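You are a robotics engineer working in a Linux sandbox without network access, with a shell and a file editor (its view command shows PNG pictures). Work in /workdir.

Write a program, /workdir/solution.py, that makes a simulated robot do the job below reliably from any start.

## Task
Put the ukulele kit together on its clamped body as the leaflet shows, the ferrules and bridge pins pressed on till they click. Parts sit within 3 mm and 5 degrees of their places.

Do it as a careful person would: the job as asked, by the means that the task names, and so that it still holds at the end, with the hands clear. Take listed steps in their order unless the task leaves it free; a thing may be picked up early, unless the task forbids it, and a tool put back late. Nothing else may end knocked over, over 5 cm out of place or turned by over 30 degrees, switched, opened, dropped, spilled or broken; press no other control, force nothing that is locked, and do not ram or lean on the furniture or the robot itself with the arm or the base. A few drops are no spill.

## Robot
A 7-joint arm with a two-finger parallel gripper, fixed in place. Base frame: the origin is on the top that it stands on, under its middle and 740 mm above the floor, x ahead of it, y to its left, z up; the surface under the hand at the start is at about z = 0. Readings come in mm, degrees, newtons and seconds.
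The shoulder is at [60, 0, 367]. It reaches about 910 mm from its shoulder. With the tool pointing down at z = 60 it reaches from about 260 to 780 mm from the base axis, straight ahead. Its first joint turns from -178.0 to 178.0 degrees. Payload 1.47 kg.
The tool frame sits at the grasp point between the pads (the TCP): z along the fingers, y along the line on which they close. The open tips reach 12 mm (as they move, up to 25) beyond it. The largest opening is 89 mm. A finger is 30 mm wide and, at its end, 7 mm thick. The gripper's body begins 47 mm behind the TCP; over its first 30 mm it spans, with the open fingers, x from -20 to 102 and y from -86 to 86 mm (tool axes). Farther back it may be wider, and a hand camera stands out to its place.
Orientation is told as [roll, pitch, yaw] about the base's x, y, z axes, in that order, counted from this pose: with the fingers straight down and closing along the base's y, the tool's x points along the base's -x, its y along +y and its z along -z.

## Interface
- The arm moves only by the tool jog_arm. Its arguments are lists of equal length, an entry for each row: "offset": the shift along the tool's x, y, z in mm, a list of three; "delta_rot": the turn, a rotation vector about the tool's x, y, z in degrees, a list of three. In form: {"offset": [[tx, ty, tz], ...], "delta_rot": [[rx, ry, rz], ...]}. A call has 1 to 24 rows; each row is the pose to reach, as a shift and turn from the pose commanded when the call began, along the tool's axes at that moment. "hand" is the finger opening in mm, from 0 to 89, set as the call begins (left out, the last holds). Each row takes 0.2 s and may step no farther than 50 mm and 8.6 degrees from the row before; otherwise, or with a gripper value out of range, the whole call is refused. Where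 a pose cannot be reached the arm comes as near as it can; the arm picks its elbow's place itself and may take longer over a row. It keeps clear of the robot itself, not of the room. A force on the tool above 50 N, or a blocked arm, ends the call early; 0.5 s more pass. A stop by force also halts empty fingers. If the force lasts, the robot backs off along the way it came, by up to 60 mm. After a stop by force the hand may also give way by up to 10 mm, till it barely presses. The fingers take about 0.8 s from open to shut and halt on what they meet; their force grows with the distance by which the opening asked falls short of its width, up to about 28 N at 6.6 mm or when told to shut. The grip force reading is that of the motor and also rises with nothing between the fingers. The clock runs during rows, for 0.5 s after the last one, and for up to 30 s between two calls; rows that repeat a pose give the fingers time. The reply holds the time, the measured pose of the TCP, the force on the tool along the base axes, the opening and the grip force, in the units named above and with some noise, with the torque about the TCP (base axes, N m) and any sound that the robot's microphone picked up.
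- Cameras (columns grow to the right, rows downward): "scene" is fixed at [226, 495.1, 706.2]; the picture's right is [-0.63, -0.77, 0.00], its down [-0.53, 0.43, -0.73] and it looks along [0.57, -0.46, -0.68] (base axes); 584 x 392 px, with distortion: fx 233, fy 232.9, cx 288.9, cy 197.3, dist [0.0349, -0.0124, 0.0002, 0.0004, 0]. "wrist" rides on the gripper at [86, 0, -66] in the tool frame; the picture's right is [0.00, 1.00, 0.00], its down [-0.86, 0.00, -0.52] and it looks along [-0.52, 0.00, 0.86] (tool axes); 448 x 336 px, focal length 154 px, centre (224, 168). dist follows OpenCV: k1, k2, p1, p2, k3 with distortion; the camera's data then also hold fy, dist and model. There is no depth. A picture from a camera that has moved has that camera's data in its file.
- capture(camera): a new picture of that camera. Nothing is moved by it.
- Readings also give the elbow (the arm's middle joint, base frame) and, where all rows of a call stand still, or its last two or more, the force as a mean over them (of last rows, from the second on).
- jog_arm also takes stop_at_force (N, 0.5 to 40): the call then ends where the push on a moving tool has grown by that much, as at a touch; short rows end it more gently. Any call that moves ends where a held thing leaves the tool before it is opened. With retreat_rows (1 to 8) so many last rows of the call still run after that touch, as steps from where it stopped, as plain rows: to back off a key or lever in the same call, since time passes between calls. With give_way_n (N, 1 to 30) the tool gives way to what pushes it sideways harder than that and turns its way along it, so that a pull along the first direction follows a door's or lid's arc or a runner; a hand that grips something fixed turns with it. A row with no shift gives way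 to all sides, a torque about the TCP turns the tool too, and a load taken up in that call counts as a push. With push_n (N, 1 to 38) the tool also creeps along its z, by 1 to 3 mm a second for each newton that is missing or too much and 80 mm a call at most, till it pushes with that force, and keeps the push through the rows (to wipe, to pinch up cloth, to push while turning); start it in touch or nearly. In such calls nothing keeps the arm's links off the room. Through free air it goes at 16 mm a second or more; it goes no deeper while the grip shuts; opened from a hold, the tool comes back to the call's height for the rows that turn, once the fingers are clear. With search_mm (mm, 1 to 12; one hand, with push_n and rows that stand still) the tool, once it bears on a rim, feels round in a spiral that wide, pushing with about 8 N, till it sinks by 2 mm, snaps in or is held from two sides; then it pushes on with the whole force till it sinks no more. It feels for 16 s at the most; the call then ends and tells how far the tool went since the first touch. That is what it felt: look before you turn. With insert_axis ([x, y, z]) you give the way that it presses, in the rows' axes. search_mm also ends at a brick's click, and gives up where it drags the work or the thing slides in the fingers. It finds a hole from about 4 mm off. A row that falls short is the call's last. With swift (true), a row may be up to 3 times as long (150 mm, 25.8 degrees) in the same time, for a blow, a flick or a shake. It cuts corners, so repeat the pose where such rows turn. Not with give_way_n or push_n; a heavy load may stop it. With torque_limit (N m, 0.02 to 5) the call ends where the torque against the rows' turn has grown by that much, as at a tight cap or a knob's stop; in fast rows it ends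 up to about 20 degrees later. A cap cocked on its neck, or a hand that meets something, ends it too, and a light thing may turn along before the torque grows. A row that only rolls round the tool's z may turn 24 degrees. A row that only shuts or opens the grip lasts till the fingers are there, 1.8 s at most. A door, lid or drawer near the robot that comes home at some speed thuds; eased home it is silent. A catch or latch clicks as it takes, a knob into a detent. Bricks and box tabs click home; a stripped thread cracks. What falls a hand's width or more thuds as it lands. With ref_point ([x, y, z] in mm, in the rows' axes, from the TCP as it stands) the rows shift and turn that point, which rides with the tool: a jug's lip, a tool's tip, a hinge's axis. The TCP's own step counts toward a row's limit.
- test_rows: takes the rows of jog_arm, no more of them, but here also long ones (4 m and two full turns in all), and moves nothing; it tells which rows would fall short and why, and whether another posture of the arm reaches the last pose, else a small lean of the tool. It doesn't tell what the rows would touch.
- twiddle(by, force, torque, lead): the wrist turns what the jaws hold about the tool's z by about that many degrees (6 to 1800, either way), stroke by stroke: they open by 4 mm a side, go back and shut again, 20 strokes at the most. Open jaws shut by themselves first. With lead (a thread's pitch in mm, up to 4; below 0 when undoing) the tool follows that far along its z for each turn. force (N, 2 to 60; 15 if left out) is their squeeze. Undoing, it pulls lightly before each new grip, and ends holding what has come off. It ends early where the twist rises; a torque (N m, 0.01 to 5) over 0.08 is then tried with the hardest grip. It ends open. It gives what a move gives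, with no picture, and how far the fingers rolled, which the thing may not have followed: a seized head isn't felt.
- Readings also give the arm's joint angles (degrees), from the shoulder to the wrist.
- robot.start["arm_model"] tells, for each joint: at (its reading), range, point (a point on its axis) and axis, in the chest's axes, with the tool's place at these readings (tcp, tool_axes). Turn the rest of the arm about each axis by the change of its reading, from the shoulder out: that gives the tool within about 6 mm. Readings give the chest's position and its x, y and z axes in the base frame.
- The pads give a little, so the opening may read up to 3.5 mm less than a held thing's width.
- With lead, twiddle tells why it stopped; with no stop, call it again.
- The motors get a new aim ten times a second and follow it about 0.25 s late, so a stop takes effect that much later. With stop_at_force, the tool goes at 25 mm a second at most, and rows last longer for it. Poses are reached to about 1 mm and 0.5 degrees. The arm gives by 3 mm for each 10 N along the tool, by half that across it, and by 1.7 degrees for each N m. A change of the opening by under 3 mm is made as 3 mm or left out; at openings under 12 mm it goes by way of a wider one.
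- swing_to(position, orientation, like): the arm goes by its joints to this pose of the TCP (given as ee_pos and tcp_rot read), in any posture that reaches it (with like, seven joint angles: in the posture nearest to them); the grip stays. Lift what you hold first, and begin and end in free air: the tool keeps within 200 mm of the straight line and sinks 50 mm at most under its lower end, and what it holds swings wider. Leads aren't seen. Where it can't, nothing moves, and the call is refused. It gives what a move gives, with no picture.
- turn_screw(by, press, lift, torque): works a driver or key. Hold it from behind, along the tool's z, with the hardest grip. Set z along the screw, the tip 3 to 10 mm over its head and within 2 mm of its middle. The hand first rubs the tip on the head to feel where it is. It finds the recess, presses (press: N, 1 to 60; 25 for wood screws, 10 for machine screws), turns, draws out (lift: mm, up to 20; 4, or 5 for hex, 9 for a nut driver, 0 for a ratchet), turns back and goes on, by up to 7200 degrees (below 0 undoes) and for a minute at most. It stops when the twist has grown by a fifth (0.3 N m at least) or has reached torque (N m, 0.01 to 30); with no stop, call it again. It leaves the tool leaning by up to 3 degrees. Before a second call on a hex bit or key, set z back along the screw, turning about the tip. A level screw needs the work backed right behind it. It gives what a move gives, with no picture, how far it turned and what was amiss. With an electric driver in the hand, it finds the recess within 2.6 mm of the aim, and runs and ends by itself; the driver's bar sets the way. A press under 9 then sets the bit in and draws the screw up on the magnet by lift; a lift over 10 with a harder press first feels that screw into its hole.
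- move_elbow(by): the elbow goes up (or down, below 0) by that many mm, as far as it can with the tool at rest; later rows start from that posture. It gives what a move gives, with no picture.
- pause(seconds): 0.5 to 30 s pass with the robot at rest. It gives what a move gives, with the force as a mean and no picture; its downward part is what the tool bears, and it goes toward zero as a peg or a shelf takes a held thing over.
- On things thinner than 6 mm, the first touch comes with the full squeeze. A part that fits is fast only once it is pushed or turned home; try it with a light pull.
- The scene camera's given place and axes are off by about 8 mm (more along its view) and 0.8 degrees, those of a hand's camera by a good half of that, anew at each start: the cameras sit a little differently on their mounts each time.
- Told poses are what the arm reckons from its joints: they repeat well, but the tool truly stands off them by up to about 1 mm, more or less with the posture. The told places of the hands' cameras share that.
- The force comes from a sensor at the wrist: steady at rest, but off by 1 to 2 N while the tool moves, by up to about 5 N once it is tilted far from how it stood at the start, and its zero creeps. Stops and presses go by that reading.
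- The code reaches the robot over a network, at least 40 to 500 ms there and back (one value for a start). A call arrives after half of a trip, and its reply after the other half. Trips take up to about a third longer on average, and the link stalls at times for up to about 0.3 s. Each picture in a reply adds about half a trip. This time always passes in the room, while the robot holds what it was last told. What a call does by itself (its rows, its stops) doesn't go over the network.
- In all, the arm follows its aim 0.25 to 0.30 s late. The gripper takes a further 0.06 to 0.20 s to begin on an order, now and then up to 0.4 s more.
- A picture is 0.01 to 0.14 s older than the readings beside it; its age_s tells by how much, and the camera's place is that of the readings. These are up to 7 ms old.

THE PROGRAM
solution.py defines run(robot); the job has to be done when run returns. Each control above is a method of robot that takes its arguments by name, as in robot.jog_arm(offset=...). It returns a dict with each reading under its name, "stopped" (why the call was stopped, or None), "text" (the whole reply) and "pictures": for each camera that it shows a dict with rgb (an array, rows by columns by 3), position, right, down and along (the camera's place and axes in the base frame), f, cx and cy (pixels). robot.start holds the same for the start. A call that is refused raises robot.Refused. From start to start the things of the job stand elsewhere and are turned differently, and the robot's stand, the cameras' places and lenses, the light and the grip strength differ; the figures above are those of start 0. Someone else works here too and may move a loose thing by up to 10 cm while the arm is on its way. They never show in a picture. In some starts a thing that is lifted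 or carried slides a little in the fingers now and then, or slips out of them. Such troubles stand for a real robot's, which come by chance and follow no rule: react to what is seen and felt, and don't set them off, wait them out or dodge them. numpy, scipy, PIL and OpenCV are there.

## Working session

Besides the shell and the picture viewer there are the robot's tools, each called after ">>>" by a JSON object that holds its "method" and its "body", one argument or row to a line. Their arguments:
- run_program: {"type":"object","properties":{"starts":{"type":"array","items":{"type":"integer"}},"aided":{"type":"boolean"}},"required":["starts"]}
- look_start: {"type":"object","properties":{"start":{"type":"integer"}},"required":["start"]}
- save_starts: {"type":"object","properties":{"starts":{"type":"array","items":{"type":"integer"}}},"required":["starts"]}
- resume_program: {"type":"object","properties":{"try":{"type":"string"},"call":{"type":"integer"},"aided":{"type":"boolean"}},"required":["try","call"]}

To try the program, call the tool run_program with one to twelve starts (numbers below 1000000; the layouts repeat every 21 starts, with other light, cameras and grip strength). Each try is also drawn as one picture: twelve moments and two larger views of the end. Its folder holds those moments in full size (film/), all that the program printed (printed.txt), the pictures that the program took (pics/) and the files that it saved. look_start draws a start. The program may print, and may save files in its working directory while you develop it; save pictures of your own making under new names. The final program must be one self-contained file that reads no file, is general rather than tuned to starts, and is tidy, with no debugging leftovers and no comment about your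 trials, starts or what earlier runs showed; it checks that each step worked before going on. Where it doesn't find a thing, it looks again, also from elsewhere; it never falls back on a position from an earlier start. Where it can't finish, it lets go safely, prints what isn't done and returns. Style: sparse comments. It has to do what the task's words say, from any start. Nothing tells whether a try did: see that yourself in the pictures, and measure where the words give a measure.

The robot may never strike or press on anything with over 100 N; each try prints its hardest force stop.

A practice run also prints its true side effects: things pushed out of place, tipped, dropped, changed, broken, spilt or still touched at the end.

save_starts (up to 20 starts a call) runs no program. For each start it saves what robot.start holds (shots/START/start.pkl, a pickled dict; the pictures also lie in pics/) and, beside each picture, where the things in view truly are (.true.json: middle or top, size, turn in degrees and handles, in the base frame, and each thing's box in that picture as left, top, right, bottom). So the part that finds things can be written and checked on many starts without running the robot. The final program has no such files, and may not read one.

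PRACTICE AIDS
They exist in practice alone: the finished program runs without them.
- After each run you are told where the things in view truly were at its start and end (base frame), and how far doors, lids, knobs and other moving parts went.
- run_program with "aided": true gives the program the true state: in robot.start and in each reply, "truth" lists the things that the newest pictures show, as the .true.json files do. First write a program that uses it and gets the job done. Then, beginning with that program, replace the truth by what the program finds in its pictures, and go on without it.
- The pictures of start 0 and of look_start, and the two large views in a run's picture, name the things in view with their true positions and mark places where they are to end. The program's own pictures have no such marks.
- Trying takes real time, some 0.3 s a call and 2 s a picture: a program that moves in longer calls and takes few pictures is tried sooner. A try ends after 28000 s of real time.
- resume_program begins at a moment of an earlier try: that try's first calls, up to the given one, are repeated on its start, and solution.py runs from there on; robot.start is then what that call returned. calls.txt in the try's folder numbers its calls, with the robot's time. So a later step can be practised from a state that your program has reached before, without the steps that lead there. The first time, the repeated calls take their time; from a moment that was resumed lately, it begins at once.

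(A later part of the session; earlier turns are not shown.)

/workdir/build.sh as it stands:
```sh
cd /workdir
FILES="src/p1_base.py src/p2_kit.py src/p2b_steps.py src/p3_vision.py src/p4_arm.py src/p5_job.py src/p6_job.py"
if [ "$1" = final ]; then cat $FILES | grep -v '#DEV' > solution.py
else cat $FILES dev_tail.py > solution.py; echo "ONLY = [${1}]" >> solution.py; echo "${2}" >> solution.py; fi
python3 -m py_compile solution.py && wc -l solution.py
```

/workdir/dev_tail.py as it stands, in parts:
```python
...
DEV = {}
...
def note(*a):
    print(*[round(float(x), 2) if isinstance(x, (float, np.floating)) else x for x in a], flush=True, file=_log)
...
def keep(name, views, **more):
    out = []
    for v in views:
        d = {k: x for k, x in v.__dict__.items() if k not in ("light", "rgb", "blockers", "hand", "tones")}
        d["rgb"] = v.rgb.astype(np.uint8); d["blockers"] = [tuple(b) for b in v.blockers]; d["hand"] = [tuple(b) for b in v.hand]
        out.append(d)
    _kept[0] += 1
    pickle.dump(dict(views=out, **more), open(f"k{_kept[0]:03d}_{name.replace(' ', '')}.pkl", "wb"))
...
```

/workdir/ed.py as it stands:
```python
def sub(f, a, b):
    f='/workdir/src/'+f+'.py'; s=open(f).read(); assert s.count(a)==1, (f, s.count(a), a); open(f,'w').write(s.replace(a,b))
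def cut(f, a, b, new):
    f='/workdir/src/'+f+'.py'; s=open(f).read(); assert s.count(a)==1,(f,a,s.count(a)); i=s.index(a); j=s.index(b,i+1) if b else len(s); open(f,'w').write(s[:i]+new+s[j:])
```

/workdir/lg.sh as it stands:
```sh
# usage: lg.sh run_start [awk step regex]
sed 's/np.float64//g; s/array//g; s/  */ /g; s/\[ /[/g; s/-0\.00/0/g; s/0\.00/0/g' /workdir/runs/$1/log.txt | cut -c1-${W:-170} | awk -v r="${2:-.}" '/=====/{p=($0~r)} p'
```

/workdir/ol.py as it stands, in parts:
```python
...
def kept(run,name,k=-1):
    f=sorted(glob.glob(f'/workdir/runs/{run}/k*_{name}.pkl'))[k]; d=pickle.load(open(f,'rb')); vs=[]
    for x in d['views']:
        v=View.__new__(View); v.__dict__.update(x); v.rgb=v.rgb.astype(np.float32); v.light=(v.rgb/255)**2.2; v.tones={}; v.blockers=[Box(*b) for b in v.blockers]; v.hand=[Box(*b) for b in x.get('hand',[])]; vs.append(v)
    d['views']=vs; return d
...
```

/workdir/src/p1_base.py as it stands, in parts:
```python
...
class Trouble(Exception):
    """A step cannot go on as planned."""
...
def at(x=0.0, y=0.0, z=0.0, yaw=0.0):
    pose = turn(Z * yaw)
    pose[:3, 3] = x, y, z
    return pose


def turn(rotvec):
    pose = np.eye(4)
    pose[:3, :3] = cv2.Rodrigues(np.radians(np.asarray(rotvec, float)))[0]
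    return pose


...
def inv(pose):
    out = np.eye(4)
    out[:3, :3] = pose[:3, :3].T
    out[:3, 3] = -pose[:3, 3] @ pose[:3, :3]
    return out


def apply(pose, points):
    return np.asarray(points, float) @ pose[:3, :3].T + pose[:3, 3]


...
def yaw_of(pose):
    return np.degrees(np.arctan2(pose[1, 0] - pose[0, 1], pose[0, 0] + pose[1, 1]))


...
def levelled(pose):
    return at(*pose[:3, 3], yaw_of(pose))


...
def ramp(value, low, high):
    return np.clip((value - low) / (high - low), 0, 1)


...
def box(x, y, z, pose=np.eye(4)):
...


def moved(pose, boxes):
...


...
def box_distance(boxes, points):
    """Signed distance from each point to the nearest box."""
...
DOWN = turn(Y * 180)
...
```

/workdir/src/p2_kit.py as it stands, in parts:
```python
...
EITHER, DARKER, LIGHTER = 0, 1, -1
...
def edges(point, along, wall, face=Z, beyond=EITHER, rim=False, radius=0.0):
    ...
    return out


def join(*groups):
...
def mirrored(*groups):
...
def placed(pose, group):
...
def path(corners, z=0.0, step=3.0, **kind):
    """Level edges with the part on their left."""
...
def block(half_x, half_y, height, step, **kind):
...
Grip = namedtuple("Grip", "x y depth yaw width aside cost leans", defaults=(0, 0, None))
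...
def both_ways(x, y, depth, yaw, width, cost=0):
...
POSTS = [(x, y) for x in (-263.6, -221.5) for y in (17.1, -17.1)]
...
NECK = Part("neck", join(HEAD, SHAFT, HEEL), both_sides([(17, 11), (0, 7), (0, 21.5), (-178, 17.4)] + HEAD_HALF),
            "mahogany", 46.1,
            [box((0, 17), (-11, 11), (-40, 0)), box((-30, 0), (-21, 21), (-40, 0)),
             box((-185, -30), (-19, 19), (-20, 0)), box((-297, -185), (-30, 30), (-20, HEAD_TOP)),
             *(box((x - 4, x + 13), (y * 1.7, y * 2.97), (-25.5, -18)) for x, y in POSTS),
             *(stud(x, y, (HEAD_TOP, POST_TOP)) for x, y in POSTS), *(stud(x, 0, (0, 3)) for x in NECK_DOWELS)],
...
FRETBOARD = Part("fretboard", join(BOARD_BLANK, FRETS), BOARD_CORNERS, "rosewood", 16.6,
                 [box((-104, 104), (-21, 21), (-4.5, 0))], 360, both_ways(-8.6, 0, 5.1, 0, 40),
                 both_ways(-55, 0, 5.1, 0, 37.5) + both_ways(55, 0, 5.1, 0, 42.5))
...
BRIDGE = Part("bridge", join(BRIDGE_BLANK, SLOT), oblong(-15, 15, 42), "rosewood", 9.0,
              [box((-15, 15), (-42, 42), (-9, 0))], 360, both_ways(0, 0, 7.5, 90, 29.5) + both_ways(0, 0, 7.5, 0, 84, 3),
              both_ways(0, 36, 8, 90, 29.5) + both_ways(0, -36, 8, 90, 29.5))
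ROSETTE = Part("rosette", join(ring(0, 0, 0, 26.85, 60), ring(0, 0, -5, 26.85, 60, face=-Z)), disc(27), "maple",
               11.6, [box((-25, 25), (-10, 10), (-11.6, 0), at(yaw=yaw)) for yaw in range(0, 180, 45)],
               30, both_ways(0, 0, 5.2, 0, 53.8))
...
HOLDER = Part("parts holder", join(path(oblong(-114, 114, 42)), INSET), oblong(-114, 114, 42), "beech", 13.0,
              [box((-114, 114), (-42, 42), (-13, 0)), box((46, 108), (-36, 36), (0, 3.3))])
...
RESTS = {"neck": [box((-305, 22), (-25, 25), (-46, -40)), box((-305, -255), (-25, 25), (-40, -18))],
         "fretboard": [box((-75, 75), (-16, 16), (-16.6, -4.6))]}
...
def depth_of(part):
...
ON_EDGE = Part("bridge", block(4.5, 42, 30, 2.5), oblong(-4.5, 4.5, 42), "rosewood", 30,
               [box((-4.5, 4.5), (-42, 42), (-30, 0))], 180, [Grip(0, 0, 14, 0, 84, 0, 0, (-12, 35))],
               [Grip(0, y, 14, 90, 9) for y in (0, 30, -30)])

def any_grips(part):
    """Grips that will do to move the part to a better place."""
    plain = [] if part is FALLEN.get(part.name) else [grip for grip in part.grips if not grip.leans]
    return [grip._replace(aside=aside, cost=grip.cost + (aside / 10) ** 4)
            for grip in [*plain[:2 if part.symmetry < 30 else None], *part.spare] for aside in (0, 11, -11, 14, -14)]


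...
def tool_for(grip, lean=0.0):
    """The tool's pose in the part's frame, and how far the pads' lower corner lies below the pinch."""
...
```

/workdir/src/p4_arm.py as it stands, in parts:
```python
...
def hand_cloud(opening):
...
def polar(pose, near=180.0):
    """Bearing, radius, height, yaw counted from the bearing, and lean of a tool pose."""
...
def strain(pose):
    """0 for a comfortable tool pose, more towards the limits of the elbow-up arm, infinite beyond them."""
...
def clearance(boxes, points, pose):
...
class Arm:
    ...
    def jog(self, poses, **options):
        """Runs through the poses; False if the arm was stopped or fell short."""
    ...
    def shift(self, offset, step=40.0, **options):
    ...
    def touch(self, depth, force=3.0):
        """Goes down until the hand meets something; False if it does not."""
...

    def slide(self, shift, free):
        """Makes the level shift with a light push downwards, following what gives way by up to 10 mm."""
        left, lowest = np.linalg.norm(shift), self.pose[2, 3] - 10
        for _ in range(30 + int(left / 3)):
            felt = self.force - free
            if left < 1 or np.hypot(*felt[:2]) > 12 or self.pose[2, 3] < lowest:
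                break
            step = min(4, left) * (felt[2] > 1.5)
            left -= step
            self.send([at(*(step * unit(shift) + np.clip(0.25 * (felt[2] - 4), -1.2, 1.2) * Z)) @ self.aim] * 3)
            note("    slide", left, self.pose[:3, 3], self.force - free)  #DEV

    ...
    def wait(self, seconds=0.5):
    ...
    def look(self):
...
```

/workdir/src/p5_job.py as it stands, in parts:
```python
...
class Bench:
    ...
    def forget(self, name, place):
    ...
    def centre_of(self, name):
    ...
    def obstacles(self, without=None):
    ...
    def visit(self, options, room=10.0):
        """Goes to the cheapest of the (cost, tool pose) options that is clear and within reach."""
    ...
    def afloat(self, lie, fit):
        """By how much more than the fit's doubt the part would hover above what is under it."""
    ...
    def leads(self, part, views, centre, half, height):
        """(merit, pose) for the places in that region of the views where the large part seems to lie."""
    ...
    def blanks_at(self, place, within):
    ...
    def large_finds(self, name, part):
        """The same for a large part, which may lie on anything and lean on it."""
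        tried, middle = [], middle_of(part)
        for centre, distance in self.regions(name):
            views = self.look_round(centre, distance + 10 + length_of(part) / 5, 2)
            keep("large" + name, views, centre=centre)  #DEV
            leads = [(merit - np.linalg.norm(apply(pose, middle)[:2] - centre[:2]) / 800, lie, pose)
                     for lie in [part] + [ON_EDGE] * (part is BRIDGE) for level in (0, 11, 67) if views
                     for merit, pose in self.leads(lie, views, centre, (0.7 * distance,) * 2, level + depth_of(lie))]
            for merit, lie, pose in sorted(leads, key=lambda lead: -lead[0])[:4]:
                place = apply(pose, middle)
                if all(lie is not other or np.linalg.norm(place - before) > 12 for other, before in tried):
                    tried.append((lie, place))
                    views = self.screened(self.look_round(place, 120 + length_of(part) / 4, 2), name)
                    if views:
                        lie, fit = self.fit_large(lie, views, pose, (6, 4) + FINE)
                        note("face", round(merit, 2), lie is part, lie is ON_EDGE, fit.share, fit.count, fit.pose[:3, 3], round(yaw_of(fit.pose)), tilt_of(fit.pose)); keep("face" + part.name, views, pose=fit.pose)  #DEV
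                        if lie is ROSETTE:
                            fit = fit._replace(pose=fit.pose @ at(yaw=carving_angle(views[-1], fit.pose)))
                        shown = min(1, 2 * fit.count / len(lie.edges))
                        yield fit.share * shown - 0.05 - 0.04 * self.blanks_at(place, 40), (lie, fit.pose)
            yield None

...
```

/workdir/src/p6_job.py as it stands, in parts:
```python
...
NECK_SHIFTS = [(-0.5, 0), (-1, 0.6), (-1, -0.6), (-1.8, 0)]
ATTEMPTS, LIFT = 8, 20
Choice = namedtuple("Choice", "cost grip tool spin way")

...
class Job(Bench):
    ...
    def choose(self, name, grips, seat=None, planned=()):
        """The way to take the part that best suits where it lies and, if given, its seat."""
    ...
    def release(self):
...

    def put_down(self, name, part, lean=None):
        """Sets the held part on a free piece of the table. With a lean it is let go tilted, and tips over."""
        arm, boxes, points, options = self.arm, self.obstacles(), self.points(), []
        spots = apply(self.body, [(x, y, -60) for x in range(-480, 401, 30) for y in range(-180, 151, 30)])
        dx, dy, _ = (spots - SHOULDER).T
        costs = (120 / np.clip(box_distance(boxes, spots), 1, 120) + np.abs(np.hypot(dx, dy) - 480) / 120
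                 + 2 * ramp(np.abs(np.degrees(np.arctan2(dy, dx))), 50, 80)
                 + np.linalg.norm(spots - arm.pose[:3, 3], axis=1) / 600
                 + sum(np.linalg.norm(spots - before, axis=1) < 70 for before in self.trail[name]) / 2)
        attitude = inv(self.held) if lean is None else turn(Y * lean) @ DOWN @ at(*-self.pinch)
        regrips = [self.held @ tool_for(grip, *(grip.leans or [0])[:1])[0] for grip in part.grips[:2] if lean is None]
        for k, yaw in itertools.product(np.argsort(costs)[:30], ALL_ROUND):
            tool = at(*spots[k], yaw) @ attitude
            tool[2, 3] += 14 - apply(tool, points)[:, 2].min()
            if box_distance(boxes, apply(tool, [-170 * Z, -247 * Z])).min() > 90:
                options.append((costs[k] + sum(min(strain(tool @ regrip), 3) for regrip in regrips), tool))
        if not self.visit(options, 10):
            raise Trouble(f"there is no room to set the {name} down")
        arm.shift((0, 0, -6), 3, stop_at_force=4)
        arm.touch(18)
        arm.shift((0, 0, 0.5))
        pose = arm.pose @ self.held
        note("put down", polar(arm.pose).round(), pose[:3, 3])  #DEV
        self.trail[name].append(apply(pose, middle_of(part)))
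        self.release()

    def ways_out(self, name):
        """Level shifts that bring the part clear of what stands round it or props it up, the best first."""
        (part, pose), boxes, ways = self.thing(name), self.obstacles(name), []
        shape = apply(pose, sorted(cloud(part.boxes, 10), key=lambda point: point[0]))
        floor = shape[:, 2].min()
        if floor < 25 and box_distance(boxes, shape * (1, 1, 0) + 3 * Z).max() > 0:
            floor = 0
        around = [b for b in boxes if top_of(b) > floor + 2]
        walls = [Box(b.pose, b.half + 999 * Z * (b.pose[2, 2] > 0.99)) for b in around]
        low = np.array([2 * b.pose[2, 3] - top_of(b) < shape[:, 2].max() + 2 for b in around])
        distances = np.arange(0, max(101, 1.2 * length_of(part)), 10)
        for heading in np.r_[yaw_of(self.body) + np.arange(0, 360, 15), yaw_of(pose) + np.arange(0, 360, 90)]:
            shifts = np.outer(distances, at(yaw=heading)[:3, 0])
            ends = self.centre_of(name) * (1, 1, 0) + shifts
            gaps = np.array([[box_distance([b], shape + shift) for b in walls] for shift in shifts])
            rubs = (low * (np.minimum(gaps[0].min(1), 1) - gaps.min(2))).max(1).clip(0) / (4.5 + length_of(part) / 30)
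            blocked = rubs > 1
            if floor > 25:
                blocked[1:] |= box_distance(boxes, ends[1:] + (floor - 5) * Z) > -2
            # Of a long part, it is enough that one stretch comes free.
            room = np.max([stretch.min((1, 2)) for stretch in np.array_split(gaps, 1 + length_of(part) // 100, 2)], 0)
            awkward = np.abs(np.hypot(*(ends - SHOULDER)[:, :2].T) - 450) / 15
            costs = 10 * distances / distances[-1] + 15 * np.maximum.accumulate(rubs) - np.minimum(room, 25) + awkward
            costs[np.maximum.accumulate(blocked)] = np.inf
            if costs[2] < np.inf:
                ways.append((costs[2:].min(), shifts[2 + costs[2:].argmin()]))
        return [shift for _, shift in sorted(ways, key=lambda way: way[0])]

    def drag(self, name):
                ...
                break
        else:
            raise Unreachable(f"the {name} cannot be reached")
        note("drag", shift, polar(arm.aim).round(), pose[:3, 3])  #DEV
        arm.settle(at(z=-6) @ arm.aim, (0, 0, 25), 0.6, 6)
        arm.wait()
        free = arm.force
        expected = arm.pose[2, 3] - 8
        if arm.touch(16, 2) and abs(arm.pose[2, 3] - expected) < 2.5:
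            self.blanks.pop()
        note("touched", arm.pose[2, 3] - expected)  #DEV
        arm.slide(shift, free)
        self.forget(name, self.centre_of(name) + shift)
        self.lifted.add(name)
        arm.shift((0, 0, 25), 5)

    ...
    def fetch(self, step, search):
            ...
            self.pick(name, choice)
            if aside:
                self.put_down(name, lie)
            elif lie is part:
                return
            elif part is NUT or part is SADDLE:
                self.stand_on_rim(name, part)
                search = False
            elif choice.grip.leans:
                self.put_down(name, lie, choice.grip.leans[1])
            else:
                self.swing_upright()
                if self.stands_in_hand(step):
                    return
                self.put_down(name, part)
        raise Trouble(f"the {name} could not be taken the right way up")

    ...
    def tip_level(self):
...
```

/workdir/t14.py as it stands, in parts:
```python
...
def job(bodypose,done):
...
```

```bash
cd /workdir; cp -r src src_old8; cat > e1.py <<'EOF'
from ed import *
sub('p2_kit', '''

def any_grips(part):''', '''

def neck_back():
    keys = [(at(x + 6, y * 2.53, -26.6), block(6.3, 5.4, 3.8, 3.5, beyond=DARKER)) for x, y in POSTS]
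    gears = [(at(x + 0.8, y, -27.4), block(7.8, 7.6, 4.8, 3.5, beyond=DARKER)) for x, y in POSTS]
    shaft = [edges([(x, 0, -1.2)], X, Y, radius=side * (21 + x / 40)) for x in range(-175, -39, 3) for side in (1, -1)]
    head = path([(-197.3, 26.5), (-286, 29.5), (-295, 21.5), (-295, 0)], -19.6, 2.5, face=-Z)
    tail = path([(17.5, 0), (17.5, 11.5), (0, 7), (0, 12.5)], -40, 2, face=-Z, rim=True)
    return join(*(placed(pose @ turn(X * 180), group) for pose, group in keys + gears), *shaft, mirrored(head, tail))


# Face down, the neck rests on its posts and a dowel. Taken by the head's end, it pivots between the pads.
NECK_OVER, NECK_SWING = at(z=-19.7) @ turn(X * 180) @ turn(Y * -1.53), 300
NECK_DOWN = NECK._replace(edges=placed(NECK_OVER, neck_back()), boxes=moved(NECK_OVER, NECK.boxes),
                          grips=[Grip(-286, 0, 8, yaw, 61.5, leans=(0,)) for yaw in (0, 180)],
                          spare=both_ways(-105, 0, 21, 0, 38.7))
STRAY_LIES = {"bridge": [ON_EDGE], "neck": [NECK_DOWN]}


def any_grips(part):''')
sub('p5_job', '''for lie in [part] + [ON_EDGE] * (part is BRIDGE) for level''', '''for lie in [part, *STRAY_LIES.get(name, ())] for level''')
sub('p5_job', '''                        yield fit.share * shown - 0.05 - 0.04 * self.blanks_at(place, 40), (lie, fit.pose)''',
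'''                        doubt = 0.05 + 0.04 * self.blanks_at(place, 40) + self.afloat(lie, fit) / 30
                        yield fit.share * shown - doubt, (lie, fit.pose)''')
sub('p4_arm', '''    def slide(self, shift, free):
        """Makes the level shift with a light push downwards, following what gives way by up to 10 mm."""
        left, lowest = np.linalg.norm(shift), self.pose[2, 3] - 10
''', '''    def slide(self, shift, free, sink):
        """Makes the level shift with a light push downwards, following what gives way by up to sink."""
        left, lowest = np.linalg.norm(shift), self.pose[2, 3] - sink
''')
sub('p6_job', '''        if arm.touch(16, 2) and abs(arm.pose[2, 3] - expected) < 2.5:
            self.blanks.pop()
        note("touched", arm.pose[2, 3] - expected)  #DEV
        arm.slide(shift, free)
        self.forget(name, self.centre_of(name) + shift)
''', '''        touched, start = arm.touch(13, 2), arm.pose
        if touched and abs(start[2, 3] - expected) < 2.5:
            self.blanks.pop()
        note("touched", touched, arm.pose[2, 3] - expected)  #DEV
        if touched and self.tip_level() > 1.2:
            arm.slide(shift, free, min(10, 0.7 * self.tip_level()))
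        self.forget(name, self.centre_of(name) + (arm.pose - start)[:3, 3] * (1, 1, 0))
''')
sub('p6_job', '''    def put_down(self, name, part, lean=None):
        """Sets the held part on a free piece of the table. With a lean it is let go tilted, and tips over."""
        arm, boxes, points, options = self.arm, self.obstacles(), self.points(), []
        spots = apply(self.body, [(x, y, -60) for x in range(-480, 401, 30) for y in range(-180, 151, 30)])
''', '''    def put_down(self, name, part, lean=None):
        """Sets the held part on a free piece of the table. With a lean it is let go tilted, and tips over."""
        arm, boxes, points, options = self.arm, self.obstacles(), self.points(), []
        spots = apply(self.body, TABLE_SPOTS)
''')
sub('p6_job', '''ATTEMPTS, LIFT = 8, 20
''', '''TABLE_SPOTS = [(x, y, -60) for x in range(-480, 401, 30) for y in range(-180, 151, 30)]
ATTEMPTS, LIFT = 8, 20
''')
sub('p6_job', '''    def ways_out(self, name):''', '''    def strips(self, attitude):
        """(cost, tool pose) for each place to stand the hanging neck with room to lay it down along x."""
        boxes, hand, spots, options = self.obstacles(), hand_cloud(70), apply(self.body, TABLE_SPOTS), []
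        for spot, yaw in itertools.product(spots[::2], yaw_of(self.body) + np.arange(0, 360, 15)):
            frame = at(*spot[:2], 0, yaw)
            start, end = (frame @ at(x, 0, z) @ attitude for x, z in ((0, NECK_SWING + 25), (360, 20)))
            cost = strain(start) + strain(end) + min(strain(frame @ at(180, 0, 30) @ DOWN @ at(yaw=180)), 3)
            if cost < np.inf and np.linalg.norm(spots - end[:3, 3], axis=1).min() < 50:
                room = box_distance(boxes, apply(frame, [(x, 0, 15) for x in range(-30, 391, 30)])).min()
                if room > 12 and clearance(boxes, hand, end) > 4:
                    options.append((cost + 6 * ramp(room, 70, 12), start))
        return options

    def lay_over(self, name):
        """Raises the neck by its head until it hangs, stands it on its heel and lays it down on its other face."""
        arm, pinch = self.arm, apply(inv(self.held), self.pinch)
        attitude = turn(Y * 20) @ at(*-pinch) @ inv(self.held)
        options, way = self.strips(attitude), levelled(arm.aim @ self.held)[:3, 0]
        arm.jog([at(*NECK_SWING * ((1 - math.cos(a)) * way + math.sin(a) * Z)) @ arm.aim for a in np.arange(0.05, 1, 0.05)])
        arm.shift((0, 0, 60), 10)
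        self.load = [box((0, NECK_SWING), (-25, 25), (-25, 25), self.held @ at(*pinch) @ turn(Y * a)) for a in (70, 90)]
        if not self.visit(options, 8):
            raise Trouble(f"there is no room to turn the {name} over")
        keep("hang", [arm.look()]); note("hang", len(options), polar(arm.pose).round(), arm.force)  #DEV
        arm.wait(2)
        free, way = arm.force, (arm.aim @ inv(attitude))[:3, 0]
        arm.touch(65)
        note("stands", apply(arm.pose, self.pinch), arm.force - free)  #DEV
        arm.slide(100 * way, free, 25)
        angles, height = np.arange(0.32, 1.58, 0.05), apply(arm.aim, self.pinch)[2] - 22
        runs, falls = 375 * (np.sin(angles) - math.sin(0.32)), height * (1 - np.cos(angles) / math.cos(0.32))
        arm.jog([at(*(run * way - fall * Z)) @ arm.aim for run, fall in zip(runs, falls)], stop_at_force=14)
        arm.touch(25)
        note("laid", apply(arm.pose, self.pinch), arm.force - free)  #DEV
        self.trail[name].append(apply(arm.pose, self.pinch) - NECK_SWING / 2 * way)
        self.release()

    def ways_out(self, name):''')
sub('p6_job', '''            elif choice.grip.leans:
''', '''            elif lie is NECK_DOWN:
                self.lay_over(name)
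            elif choice.grip.leans:
''')
EOF
python3 e1.py; cat > t2.py <<'EOF'
from t17 import *
from t14 import job
import time,re
from collections import defaultdict
for s in (3,8,11,15):
    log=open(f'runs/041_start{s}/log.txt').read()
    m=re.search(r'calibrated.*\] \[ *(\S+) +(\S+) +(\S+) *\] (\S+)',log); body=at(*map(float,m.groups()))
    j=job(body,0); j.lifted={'neck'}; j.blanks=[]
    for nm,p in (('fretboard',FRETBOARD),('bridge',BRIDGE),('rosette',ROSETTE),('parts holder',HOLDER),('neck',NECK)):
        m=re.search(r'spot '+nm+r' \(np.float64\(\S+\), array\(\[ *(\S+), +(\S+), +(\S+) *\]\), (\S+),',log) or re.search(r'spot '+nm+r' \(\S+ array\(\[ *(\S+), +(\S+), +(\S+) *\]\), (\S+),',log)
        P=at(*map(float,m.groups())); j.where[nm]=p,P
        if nm in RESTS: j.fixtures=j.fixtures+moved(P,RESTS[nm])
    del j.where['neck']
    d=kept(f'041_start{s}','largeneck',0); t=time.time()
    L=[(round(mer,2),lie is NECK,level,pose) for lie in (NECK,NECK_DOWN) for level in (0,11,67) for mer,pose in j.leads(lie,d['views'],d['centre'],(0.7*220,)*2,level+depth_of(lie))]
    print(s,round(time.time()-t,1),[(a,b,c,p[:3,3].round(),round(yaw_of(p))) for a,b,c,p in sorted(L,key=lambda l:-l[0])[:4]])
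    pose=max(L,key=lambda l:l[0])[3]; j.where['neck']=NECK_DOWN,pose
    c=j.choose('neck',NECK_DOWN.grips); c2=j.choose('neck',any_grips(NECK_DOWN)); print('  choose',c.cost,c.grip,c2.cost)
    del j.where['neck']
    for g in NECK_DOWN.grips:
        held=inv(tool_for(g,0)[0]); att=turn(Y*20)@at(286,0,4)@inv(held); t=time.time()
        o=j.strips(att); print('  strips',len(o),np.sort([c for c,_ in o])[:5],round(time.time()-t,1))
EOF
python3 t2.py
```

```text
3 13.4 [(np.float64(1.55), False, 0, array([378., 144.,  21.]), -99), (np.float64(1.52), False, 11, array([377., 141.,  23.]), -99), (np.float64(1.17), False, 0, array([370.,  99.,  23.]), -99), (np.float64(1.13), True, 11, array([361., 123.,  57.]), -100)]
  choose 0.07821124190944431 Grip(x=-286, y=0, depth=8, yaw=180, width=61.5, aside=0, cost=0, leans=(0,)) inf
  strips 14 [3.18 5.51 5.51 5.96 5.96] 1.0
  strips 14 [6.95 7.   7.08 7.14 7.2 ] 1.0
8 14.5 [(np.float64(1.42), False, 0, array([412., 279.,  21.]), -99), (np.float64(1.42), False, 11, array([411., 276.,  24.]), -99), (np.float64(1.23), False, 0, array([403., 239.,  46.]), -100), (np.float64(1.22), False, 11, array([403., 239.,  46.]), -100)]
  choose 0.951472382579982 Grip(x=-286, y=0, depth=8, yaw=180, width=61.5, aside=0, cost=0, leans=(0,)) 5.350738825182291
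  strips 1 [5.83] 1.0
  strips 6 [2.65 4.46 6.29 7.67 7.67] 1.0
11 15.9 [(np.float64(1.12), False, 11, array([ 333., -306.,   26.]), 128), (np.float64(1.06), True, 11, array([ 347., -273.,   70.]), 125), (np.float64(1.04), True, 0, array([ 342., -281.,   64.]), 125), (np.float64(1.03), False, 0, array([ 353., -337.,   20.]), 128)]
  choose 1.6306133665850815 Grip(x=-286, y=0, depth=8, yaw=180, width=61.5, aside=0, cost=0, leans=(0,)) 0.006926025074681164
  strips 1 [7.61] 0.8
  strips 1 [8.86] 0.8
15 14.2 [(np.float64(1.32), False, 0, array([480., -53.,  24.]), -159), (np.float64(1.05), False, 11, array([457., -66.,  32.]), -159)]
  choose 1.3632781683283595 Grip(x=-286, y=0, depth=8, yaw=180, width=61.5, aside=0, cost=0, leans=(0,)) inf
  strips 3 [5.47 5.83 9.4 ] 1.0
  strips 7 [2.17 4.92 6.33 7.58 8.35] 1.0
```

```bash
cd /workdir; cat > e1.py <<'EOF'
from ed import *
cut('p6_job', '''    def strips(self, attitude):''', '''            start, end =''', '''    def strips(self, lying, attitude):
        """(cost, tool pose) for each place to stand the hanging neck with room to lay it down along x."""
        boxes, hand, options = self.obstacles(), hand_cloud(70), []
        spots = np.r_[apply(self.body, TABLE_SPOTS), apply(lying, np.outer(range(-350, 71, 30), X))][:, :2]
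        for spot, yaw in itertools.product(spots, yaw_of(lying) + np.arange(0, 360, 10)):
            frame = at(*spot, 0, yaw)
''')
sub('p6_job', '''            start, end = (frame @ at(x, 0, z) @ attitude for x, z in ((0, NECK_SWING + 25), (360, 20)))
            cost = strain(start) + strain(end) + min(strain(frame @ at(180, 0, 30) @ DOWN @ at(yaw=180)), 3)
            if cost < np.inf and np.linalg.norm(spots - end[:3, 3], axis=1).min() < 50:
                room = box_distance(boxes, apply(frame, [(x, 0, 15) for x in range(-30, 391, 30)])).min()
                if room > 12 and clearance(boxes, hand, end) > 4:
''', '''            start, end = (frame @ at(x, 0, z) @ attitude for x, z in ((0, NECK_SWING + 25), (360, 20)))
            cost = strain(start) + strain(end) + min(strain(frame @ at(180, 0, 30, 180) @ DOWN), 3)
            if cost < np.inf and np.linalg.norm(spots - end[:2, 3], axis=1).min() < 50:
                room = box_distance(boxes, apply(frame, [(x, 0, 15) for x in range(0, 361, 30)])).min()
                if room > 20 and clearance(boxes, hand, end) > 4:
''')
sub('p6_job', '''        arm, pinch = self.arm, apply(inv(self.held), self.pinch)
        attitude = turn(Y * 20) @ at(*-pinch) @ inv(self.held)
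        options, way = self.strips(attitude), levelled(arm.aim @ self.held)[:3, 0]
''', '''        arm, pinch, lying = self.arm, apply(inv(self.held), self.pinch), levelled(self.arm.aim @ self.held)
        attitude = turn(Y * 20) @ at(*-pinch) @ inv(self.held)
        options, way = self.strips(lying, attitude), lying[:3, 0]
''')
EOF
python3 e1.py; sed -i 's/o=j.strips(att)/o=j.strips(pose,att)/' t2.py; python3 t2.py | cut -c1-150; sh build.sh '"neck"' 'DROPS.update({k:"carry" for k in ONLY}); ATTEMPTS=4; DEV["short"]=1; DEV["go on"]=1'
```

```text
3 13.3 [(np.float64(1.55), False, 0, array([378., 144.,  21.]), -99), (np.float64(1.52), False, 11, array([377., 141.,  23.]), -99), (np.float64(1.17)
  choose 0.07821124190944431 Grip(x=-286, y=0, depth=8, yaw=180, width=61.5, aside=0, cost=0, leans=(0,)) inf
  strips 36 [2.53 2.87 2.91 2.93 2.97] 3.3
  strips 39 [2.53 2.87 2.91 2.93 3.02] 3.2
8 13.4 [(np.float64(1.42), False, 0, array([412., 279.,  21.]), -99), (np.float64(1.42), False, 11, array([411., 276.,  24.]), -99), (np.float64(1.23)
  choose 0.951472382579982 Grip(x=-286, y=0, depth=8, yaw=180, width=61.5, aside=0, cost=0, leans=(0,)) 5.350738825182291
  strips 13 [0.77 0.89 2.36 3.42 3.84] 3.0
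  strips 22 [2.64 3.18 3.2  3.75 3.91] 3.1
11 16.5 [(np.float64(1.12), False, 11, array([ 333., -306.,   26.]), 128), (np.float64(1.06), True, 11, array([ 347., -273.,   70.]), 125), (np.float6
  choose 1.6306133665850815 Grip(x=-286, y=0, depth=8, yaw=180, width=61.5, aside=0, cost=0, leans=(0,)) 0.006926025074681164
  strips 3 [5.55 5.67 6.2 ] 2.4
  strips 3 [5.66 5.96 6.2 ] 2.5
15 14.2 [(np.float64(1.32), False, 0, array([480., -53.,  24.]), -159), (np.float64(1.05), False, 11, array([457., -66.,  32.]), -159)]
  choose 1.3632781683283595 Grip(x=-286, y=0, depth=8, yaw=180, width=61.5, aside=0, cost=0, leans=(0,)) inf
  strips 18 [0.   0.54 0.85 2.9  3.69] 3.2
  strips 24 [1.16 2.26 2.53 2.93 3.85] 3.1
2392 solution.py
```

>>> {"method": "run_program", "body": {
  "starts": [3,8,11,15,5,13],
  "aided": true
}}

```text
start 3: the program ran to its end; ended at 261 s after 153 calls; force stops 0; side effects: none; picture: runs/042_start3/film.png
truly, at the start (base frame, mm): ukulele neck middle [365.0, 373.0, 31.0], turned -89.0 degrees; fretboard middle [189.0, 250.0, 15.0], turned -94.0 degrees; bridge middle [51.0, 444.0, 5.0], turned -18.0 degrees; carved rosette middle [143.0, 438.0, 6.0], turned -57.0 degrees; bone nut middle [425.0, -268.0, 18.0], turned -25.0 degrees; bone saddle middle [459.0, -284.0, 19.0], turned -25.0 degrees; brass ferrule middle [364.0, -218.0, 18.0], turned -115.0 degrees; brass ferrule middle [347.0, -254.0, 18.0], turned -115.0 degrees; brass ferrule middle [397.0, -233.0, 18.0], turned -115.0 degrees; brass ferrule middle [380.0, -269.0, 18.0], turned -115.0 degrees; leaflet middle [585.0, 216.0, 133.0], turned -85.0 degrees; neck rest middle [365.0, 370.0, 14.0], turned -89.0 degrees
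truly, at the end (base frame, mm): ukulele neck middle [280.0, 261.0, 51.0], turned -90.0 degrees; fretboard middle [189.0, 250.0, 15.0], turned -94.0 degrees; bridge middle [51.0, 444.0, 5.0], turned -18.0 degrees; carved rosette middle [143.0, 438.0, 6.0], turned -57.0 degrees; bone nut middle [425.0, -268.0, 18.0], turned -25.0 degrees; bone saddle middle [459.0, -284.0, 19.0], turned -25.0 degrees; brass ferrule middle [364.0, -218.0, 18.0], turned -115.0 degrees; brass ferrule middle [347.0, -254.0, 18.0], turned -115.0 degrees; brass ferrule middle [397.0, -233.0, 18.0], turned -115.0 degrees; brass ferrule middle [380.0, -269.0, 18.0], turned -115.0 degrees; neck rest middle [367.0, 370.0, 14.0], turned -88.0 degrees; leaflet middle [585.0, 216.0, 133.0], turned -85.0 degrees
neck - it slipped out of the fingers
Not done: ferrule 1, ferrule 2, ferrule 3, ferrule 4, fretboard, nut, rosette, bridge, bridge pin 1, bridge pin 2, bridge pin 3, bridge pin 4, saddle.

start 8: the program ran to its end; ended at 599 s after 265 calls; force stops 0; side effects: none; picture: runs/042_start8/film.png
truly, at the start (base frame, mm): ukulele neck middle [395.0, 526.0, 31.0], turned -92.0 degrees; fretboard middle [127.0, 379.0, 15.0], turned -94.0 degrees; bridge middle [143.0, 561.0, 5.0], turned -30.0 degrees; carved rosette middle [230.0, 633.0, 6.0], turned -124.0 degrees; bone nut middle [454.0, -109.0, 18.0], turned -4.0 degrees; bone saddle middle [492.0, -111.0, 19.0], turned -4.0 degrees; brass ferrule middle [380.0, -83.0, 18.0], turned -94.0 degrees; brass ferrule middle [377.0, -123.0, 18.0], turned -94.0 degrees; brass ferrule middle [415.0, -86.0, 18.0], turned -94.0 degrees; brass ferrule middle [413.0, -126.0, 18.0], turned -94.0 degrees; neck rest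 middle [395.0, 523.0, 14.0], turned -92.0 degrees
truly, at the end (base frame, mm): ukulele neck middle [433.0, 398.0, 23.0], turned -104.0 degrees; fretboard middle [127.0, 379.0, 15.0], turned -94.0 degrees; bridge middle [143.0, 561.0, 5.0], turned -30.0 degrees; carved rosette middle [230.0, 633.0, 6.0], turned -124.0 degrees; bone nut middle [454.0, -109.0, 18.0], turned -4.0 degrees; bone saddle middle [492.0, -111.0, 19.0], turned -4.0 degrees; brass ferrule middle [380.0, -83.0, 18.0], turned -94.0 degrees; brass ferrule middle [377.0, -123.0, 18.0], turned -94.0 degrees; brass ferrule middle [415.0, -86.0, 18.0], turned -94.0 degrees; brass ferrule middle [413.0, -126.0, 18.0], turned -94.0 degrees; neck rest middle [395.0, 523.0, 14.0], turned -92.0 degrees; leaflet middle [595.0, 332.0, 133.0], turned -95.0 degrees
neck - it slipped out of the fingers
neck - the fingers did not get hold of the neck
neck - the fingers did not get hold of the neck
neck - the fingers did not get hold of the neck
FAILED neck the fingers did not get hold of the neck
Not done: ferrule 1, ferrule 2, ferrule 3, ferrule 4, fretboard, nut, rosette, bridge, bridge pin 1, bridge pin 2, bridge pin 3, bridge pin 4, saddle.

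start 11: the program ran to its end; ended at 413 s after 182 calls; force stops 0; side effects: none; picture: runs/042_start11/film.png
truly, at the start (base frame, mm): ukulele neck middle [465.0, -474.0, 31.0], turned 133.0 degrees; fretboard middle [531.0, -153.0, 15.0], turned 128.0 degrees; bridge middle [688.0, -286.0, 5.0], turned -99.0 degrees; carved rosette middle [727.0, -451.0, 6.0], turned 117.0 degrees; bone nut middle [180.0, 68.0, 18.0], turned -137.0 degrees; bone saddle middle [152.0, 42.0, 19.0], turned -137.0 degrees; bridge pin middle [304.0, 157.0, 14.0], turned 133.0 degrees; bridge pin middle [277.0, 186.0, 14.0], turned 133.0 degrees; bridge pin middle [278.0, 132.0, 14.0], turned 133.0 degrees; parts holder middle [222.0, 107.0, 8.0], turned 133.0 degrees
truly, at the end (base frame, mm): ukulele neck middle [462.0, -375.0, 38.0], turned 146.0 degrees; fretboard middle [531.0, -153.0, 15.0], turned 128.0 degrees; bridge middle [688.0, -286.0, 5.0], turned -99.0 degrees; carved rosette middle [727.0, -451.0, 6.0], turned 117.0 degrees; bone nut middle [180.0, 68.0, 18.0], turned -137.0 degrees; bone saddle middle [152.0, 42.0, 19.0], turned -137.0 degrees; neck rest middle [464.0, -472.0, 14.0], turned 133.0 degrees; leaflet middle [200.0, -485.0, 133.0], turned 138.0 degrees
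neck - it slipped out of the fingers
neck - the neck was not found
neck - the neck was not found
neck - the neck was not found
FAILED neck the neck was not found
Not done: ferrule 1, ferrule 2, ferrule 3, ferrule 4, fretboard, nut, rosette, bridge, bridge pin 1, bridge pin 2, bridge pin 3, bridge pin 4, saddle.

start 15: the program ran to its end; ended at 299 s after 186 calls; force stops 0; side effects: none; picture: runs/042_start15/film.png
truly, at the start (base frame, mm): ukulele neck middle [652.0, 115.0, 31.0], turned -134.0 degrees; fretboard middle [360.0, 163.0, 15.0], turned -101.0 degrees; bridge middle [505.0, 272.0, 5.0], turned -72.0 degrees; carved rosette middle [577.0, 235.0, 6.0], turned -132.0 degrees; bone nut middle [220.0, -361.0, 18.0], turned -37.0 degrees; bone saddle middle [251.0, -384.0, 19.0], turned -37.0 degrees; brass ferrule middle [171.0, -299.0, 18.0], turned -127.0 degrees; brass ferrule middle [147.0, -331.0, 18.0], turned -127.0 degrees; brass ferrule middle [200.0, -321.0, 18.0], turned -127.0 degrees; brass ferrule middle [176.0, -353.0, 18.0], turned -127.0 degrees; leaflet middle [566.0, -248.0, 133.0], turned -133.0 degrees; parts holder middle [174.0, -326.0, 8.0], turned -127.0 degrees
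truly, at the end (base frame, mm): ukulele neck middle [453.0, 57.0, 51.0], turned -135.0 degrees; fretboard middle [360.0, 163.0, 15.0], turned -101.0 degrees; bridge middle [505.0, 272.0, 5.0], turned -72.0 degrees; carved rosette middle [577.0, 235.0, 6.0], turned -132.0 degrees; bone nut middle [220.0, -361.0, 18.0], turned -37.0 degrees; bone saddle middle [251.0, -384.0, 19.0], turned -37.0 degrees; neck rest middle [650.0, 113.0, 14.0], turned -134.0 degrees; fretboard rest middle [360.0, 164.0, 6.0], turned -101.0 degrees
neck - it slipped out of the fingers
Not done: ferrule 1, ferrule 2, ferrule 3, ferrule 4, fretboard, nut, rosette, bridge, bridge pin 1, bridge pin 2, bridge pin 3, bridge pin 4, saddle.

start 5: the program ran to its end; ended at 265 s after 149 calls; force stops 0; side effects: none; picture: runs/042_start5/film.png
truly, at the start (base frame, mm): ukulele neck middle [646.0, -381.0, 31.0], turned 178.0 degrees; fretboard middle [472.0, -101.0, 15.0], turned 172.0 degrees; bridge middle [718.0, -85.0, 5.0], turned -53.0 degrees; carved rosette middle [670.0, -182.0, 6.0], turned -151.0 degrees; bone nut middle [69.0, -389.0, 18.0], turned -89.0 degrees; bone saddle middle [70.0, -427.0, 19.0], turned -89.0 degrees; brass ferrule middle [89.0, -313.0, 18.0], turned -179.0 degrees; brass ferrule middle [89.0, -349.0, 18.0], turned -179.0 degrees; brass ferrule middle [49.0, -349.0, 18.0], turned -179.0 degrees; fretboard rest middle [473.0, -101.0, 6.0], turned 172.0 degrees
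truly, at the end (base frame, mm): ukulele neck middle [561.0, -280.0, 51.0], turned 180.0 degrees; fretboard middle [472.0, -101.0, 15.0], turned 172.0 degrees; bridge middle [718.0, -85.0, 5.0], turned -53.0 degrees; carved rosette middle [670.0, -182.0, 6.0], turned -151.0 degrees; bone nut middle [69.0, -389.0, 18.0], turned -89.0 degrees; bone saddle middle [70.0, -427.0, 19.0], turned -89.0 degrees; brass ferrule middle [89.0, -313.0, 18.0], turned -179.0 degrees; brass ferrule middle [89.0, -349.0, 18.0], turned -179.0 degrees; brass ferrule middle [49.0, -349.0, 18.0], turned -179.0 degrees; neck rest middle [644.0, -381.0, 14.0], turned 178.0 degrees; fretboard rest middle [473.0, -101.0, 6.0], turned 172.0 degrees; leaflet middle [490.0, -561.0, 133.0], turned 178.0 degrees
neck - it slipped out of the fingers
Not done: ferrule 1, ferrule 2, ferrule 3, ferrule 4, fretboard, nut, rosette, bridge, bridge pin 1, bridge pin 2, bridge pin 3, bridge pin 4, saddle.

start 13: the program ran to its end; ended at 327 s after 194 calls; force stops 0; side effects: none; picture: runs/042_start13/film.png
truly, at the start (base frame, mm): ukulele neck middle [383.0, -38.0, 31.0], turned -94.0 degrees; fretboard middle [97.0, -241.0, 15.0], turned -88.0 degrees; bridge middle [172.0, -10.0, 5.0], turned -21.0 degrees; carved rosette middle [248.0, 72.0, 6.0], turned -95.0 degrees; bone nut middle [294.0, -665.0, 18.0], turned 9.0 degrees; bone saddle middle [332.0, -659.0, 19.0], turned 9.0 degrees; brass ferrule middle [216.0, -658.0, 18.0], turned -81.0 degrees; brass ferrule middle [222.0, -697.0, 18.0], turned -81.0 degrees; brass ferrule middle [251.0, -652.0, 18.0], turned -81.0 degrees; brass ferrule middle [258.0, -691.0, 18.0], turned -81.0 degrees; leaflet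 middle [572.0, -270.0, 133.0], turned -94.0 degrees; neck rest middle [383.0, -40.0, 14.0], turned -94.0 degrees
truly, at the end (base frame, mm): ukulele neck middle [280.0, -189.0, 51.0], turned -90.0 degrees; fretboard middle [97.0, -241.0, 15.0], turned -88.0 degrees; bridge middle [172.0, -10.0, 5.0], turned -21.0 degrees; carved rosette middle [248.0, 72.0, 6.0], turned -95.0 degrees; bone nut middle [294.0, -665.0, 18.0], turned 9.0 degrees; bone saddle middle [332.0, -659.0, 19.0], turned 9.0 degrees; brass ferrule middle [216.0, -658.0, 18.0], turned -81.0 degrees; brass ferrule middle [222.0, -697.0, 18.0], turned -81.0 degrees; brass ferrule middle [251.0, -652.0, 18.0], turned -81.0 degrees; brass ferrule middle [258.0, -691.0, 18.0], turned -81.0 degrees; neck rest middle [383.0, -40.0, 14.0], turned -94.0 degrees; fretboard rest middle [97.0, -240.0, 6.0], turned -88.0 degrees; leaflet middle [572.0, -270.0, 133.0], turned -94.0 degrees
neck - it slipped out of the fingers
Not done: ferrule 1, ferrule 2, ferrule 3, ferrule 4, fretboard, nut, rosette, bridge, bridge pin 1, bridge pin 2, bridge pin 3, bridge pin 4, saddle.
```

```bash
cd /workdir; W=170 sh lg.sh 042_start8 '= neck' | grep -v '^ slide' | head -60; echo; W=170 sh lg.sh 042_start11 '= neck' | head -30; grep -l hang runs/042*/log.txt; ls runs/042_start11/*.pkl runs/042_start8/*.pkl
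```

```text
===== neck 150.3
 !! short ((3.5924818054620733), (0.4242638263899629)) [68.3, 19.4, -9.3, 107.9, -1.6, 42.0, 20.8] [-0.30 -0.10 -0.20]
spot neck ((1.71), ([389.78, 386.38, 46.11]), -92, 0)
choose 1.7 (-105, 0, 12, 0, 38.7, 0, 0, None) 0 [56.00 595.00 60 32.00 0 -4.00] [56.00 395.00 79.00 34.00 0 -4.00] 
source 0.93 0.69 560 [-0.28 0.64 -0.19 0 0 0.03] [390.43 386.64 45.92]
at [-0.41 -0.04 0.25 0.11 -0.20 0.10] [-0.40 0 0.20]
closed 38.4 27.7 [-0.10 0.10 0.30]
DEV drop carry [324.80 393.90 138.20]
 !! 205.8 ['heard: thud'] 44.4 [324.9, 394.9, 138.2]
TROUBLE it slipped out of the fingers
 straighten 0 [77.00 21.00 -40 108.00 3.00 61.00 117.00] [43.00 17.00 -1.00 108.00 -11.00 61.00 128.00]
leaflet 0.97 153 [-193.21 219.03 -64.98 0.15 0.05 -5.05]
face 1.33 False False 0.76 621 [397.36 276.93 21.87] -104 0.0
choose 2.37 (-286, 0, 8, 180, 61.5, 0, 0, (0,)) 0 [54.00 688.00 34.00 202.00 0 0] True 
source 0.68 0.45 565 [0.37 -0.08 0.17 0 0 -0.04] [397.19 276.59 22.04]
at [0.45 -0.24 0.36 -0.30 -0.10 0] [-0.20 -0.30 0.30]
closed 58.0 27.1 [-0.10 -0.40 0.80]
TROUBLE the fingers did not get hold of the neck
 straighten 0 [14.00 19.00 44.00 123.00 -39.00 42.00 -95.00] [58.00 13.00 -2.00 124.00 -21.00 36.00 -108.00]
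face 1.38 False False 0.71 689 [395.17 277.08 21.72] -105 0.0
face 1.02 False False 0.36 685 [392.08 236.27 20.95] -104 0.0
 straighten 0 [102.00 28.00 -45.00 128.00 -24.00 18.00 -96.00] [86.00 23.00 -29.00 127.00 -42.00 23.00 -82.00]
face 0.86 True False 0.32 522 [391.77 275.33 36.73] -106 0.0
choose 3.06 (-286, 0, 8, 180, 61.5, 0, 0, (0,)) 0 [54.00 687.00 34.00 202.00 0 0] True 
source 0.64 0.43 561 [-0.35 2.92 0.59 0 0 0.39] [398.09 276.68 22.31]
at [0.22 -0.16 0.43 0.20 0 0.01] [-0.30 -0.50 0]
closed 58.0 27.4 [-0.50 -0.40 0.10]
TROUBLE the fingers did not get hold of the neck
 straighten 0 [100 30 -44.00 130 -24.00 15.00 -95.00] [90 26.00 -34.00 128.00 -38.00 18.00 -84.00]
face 1.36 False False 0.7 689 [395.11 276.67 21.75] -105 0.0
face 0.97 False False 0.36 685 [392.79 236.02 21.02] -104 0.0
 straighten 0 [104.00 35.00 -45.00 116.00 -10 35.00 -86.00] [78.00 28.00 -17.00 115.00 -35.00 40 -70]
face 0.85 True False 0.44 575 [389.47 290.87 66.45] -107 8.92
choose 4.83 (-286, 0, 8, 180, 61.5, 0, 0, (0,)) 0 [54.00 687.00 34.00 202.00 0 0] True 
drag [-0.04 -20 0] [48.00 554.00 60 292.00 0 0] [395.11 276.67 21.75]
touched True 2.0
face 1.36 False False 0.72 685 [396.80 264.04 21.82] -104 0.0
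choose 1.55 (-286, 0, 8, 180, 61.5, 0, 0, (0,)) 0 [53.00 677.00 34.00 203.00 0 0] True 
source 0.66 0.46 561 [-0.31 2.06 0.25 0 0 0.35] [398.87 263.83 22.07]
at [-0.17 -0.06 -0.21 0.10 0.20 -0.10] [-0.40 -0.20 0.40]
closed 58.0 27.8 [-0.40 -0.10 0.50]
TROUBLE the fingers did not get hold of the neck
FAILED neck the fingers did not get hold of the neck

===== neck 49.6
spot neck ((1.73), ([370.69, -371.19, 46.49]), 133, 0)
choose 6.03 (-105, 0, 12, 180, 38.7, 0, 6, None) 0 [-50 589.00 59.00 182.00 0 0] [-36.00 489.00 78.00 171.00 0 0] 
source 0.91 0.86 406 [0.21 -0.41 0.05 0 0 -0.17] [370.85 -370.76 46.54]
at [0.60 0.10 0.06 0.10 -0.20 0.09] [-0.10 0 0.30]
closed 38.8 27.3 [-0.50 1.20 3.50]
DEV drop carry [457.60 -350.90 137.70]
 !! 110.7 ['heard: thud'] 44.4 [457.7, -349.2, 137.0]
TROUBLE it slipped out of the fingers
leaflet 1.0 161 [-132.97 225.59 -64.14 0.19 -0.06 2.44]
face 0.96 True False 0.4 581 [353.97 -289.59 49.10] 135 0.0
face 0.9 True False 0.34 490 [570.82 -452.31 46.08] -32 8.49
TROUBLE the neck was not found
face 0.86 True False 0.35 490 [620.72 -482.96 51.55] -32 10.19
face 0.9 True False 0.33 577 [592.09 -459.31 50.24] -34 0.0
face 0.78 True False 0.37 521 [336.90 -260.36 49.96] 140 0.0
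face 0.69 True False 0.33 457 [312.89 -214.10 48.97] 135 0.0
TROUBLE the neck was not found
face 0.59 True False 0.36 552 [498.26 -335.31 106.04] -44 0.0
 straighten 0 [3.00 26.00 -36.00 121.00 -27.00 30 -86.00] [-6.00 24.00 -27.00 121.00 -34.00 32.00 -81.00]
face 0.87 True False 0.34 577 [593.24 -460.13 49.61] -33 0.0
face 0.83 True False 0.34 575 [340.98 -263.29 48.11] 138 0.0
face 0.66 True False 0.37 455 [497.77 -429.27 41.87] -49 19.75
TROUBLE the neck was not found
FAILED neck the neck was not found
runs/042_start11/k001_neck_src.pkl
runs/042_start11/k002_leaflet.pkl
runs/042_start11/k003_largeneck.pkl
runs/042_start11/k004_largeneck.pkl
runs/042_start11/k005_faceneck.pkl
runs/042_start11/k006_faceneck.pkl
runs/042_start11/k007_largeneck.pkl
runs/042_start11/k008_faceneck.pkl
runs/042_start11/k009_largeneck.pkl
runs/042_start11/k010_faceneck.pkl
runs/042_start11/k011_faceneck.pkl
runs/042_start11/k012_faceneck.pkl
runs/042_start11/k013_largeneck.pkl
runs/042_start11/k014_faceneck.pkl
runs/042_start11/k015_largeneck.pkl
runs/042_start11/k016_faceneck.pkl
runs/042_start11/k017_faceneck.pkl
runs/042_start11/k018_faceneck.pkl
runs/042_start8/k001_neck_src.pkl
runs/042_start8/k002_leaflet.pkl
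runs/042_start8/k003_largeneck.pkl
runs/042_start8/k004_faceneck.pkl
runs/042_start8/k005_neck_src.pkl
runs/042_start8/k006_largeneck.pkl
runs/042_start8/k007_faceneck.pkl
runs/042_start8/k008_faceneck.pkl
runs/042_start8/k009_largeneck.pkl
runs/042_start8/k010_faceneck.pkl
runs/042_start8/k011_neck_src.pkl
runs/042_start8/k012_largeneck.pkl
runs/042_start8/k013_faceneck.pkl
runs/042_start8/k014_faceneck.pkl
runs/042_start8/k015_largeneck.pkl
runs/042_start8/k016_faceneck.pkl
runs/042_start8/k017_largeneck.pkl
runs/042_start8/k018_largeneck.pkl
runs/042_start8/k019_faceneck.pkl
runs/042_start8/k020_neck_src.pkl
```

```bash
cd /workdir; cat > t2.py <<'EOF'
from t17 import *
vs=kept('042_start11','faceneck',0)['views']+kept('042_start11','largeneck',0)['views']
ims=[cv2.resize(v.rgb[:,:,::-1].astype(np.uint8),None,fx=1.6,fy=1.6,interpolation=cv2.INTER_CUBIC) for v in vs]
cv2.imwrite('v/a.png',np.vstack([np.hstack(ims[:2]),np.hstack(ims[2:4])]))
EOF
python3 t2.py
```

```text
(no output)
```

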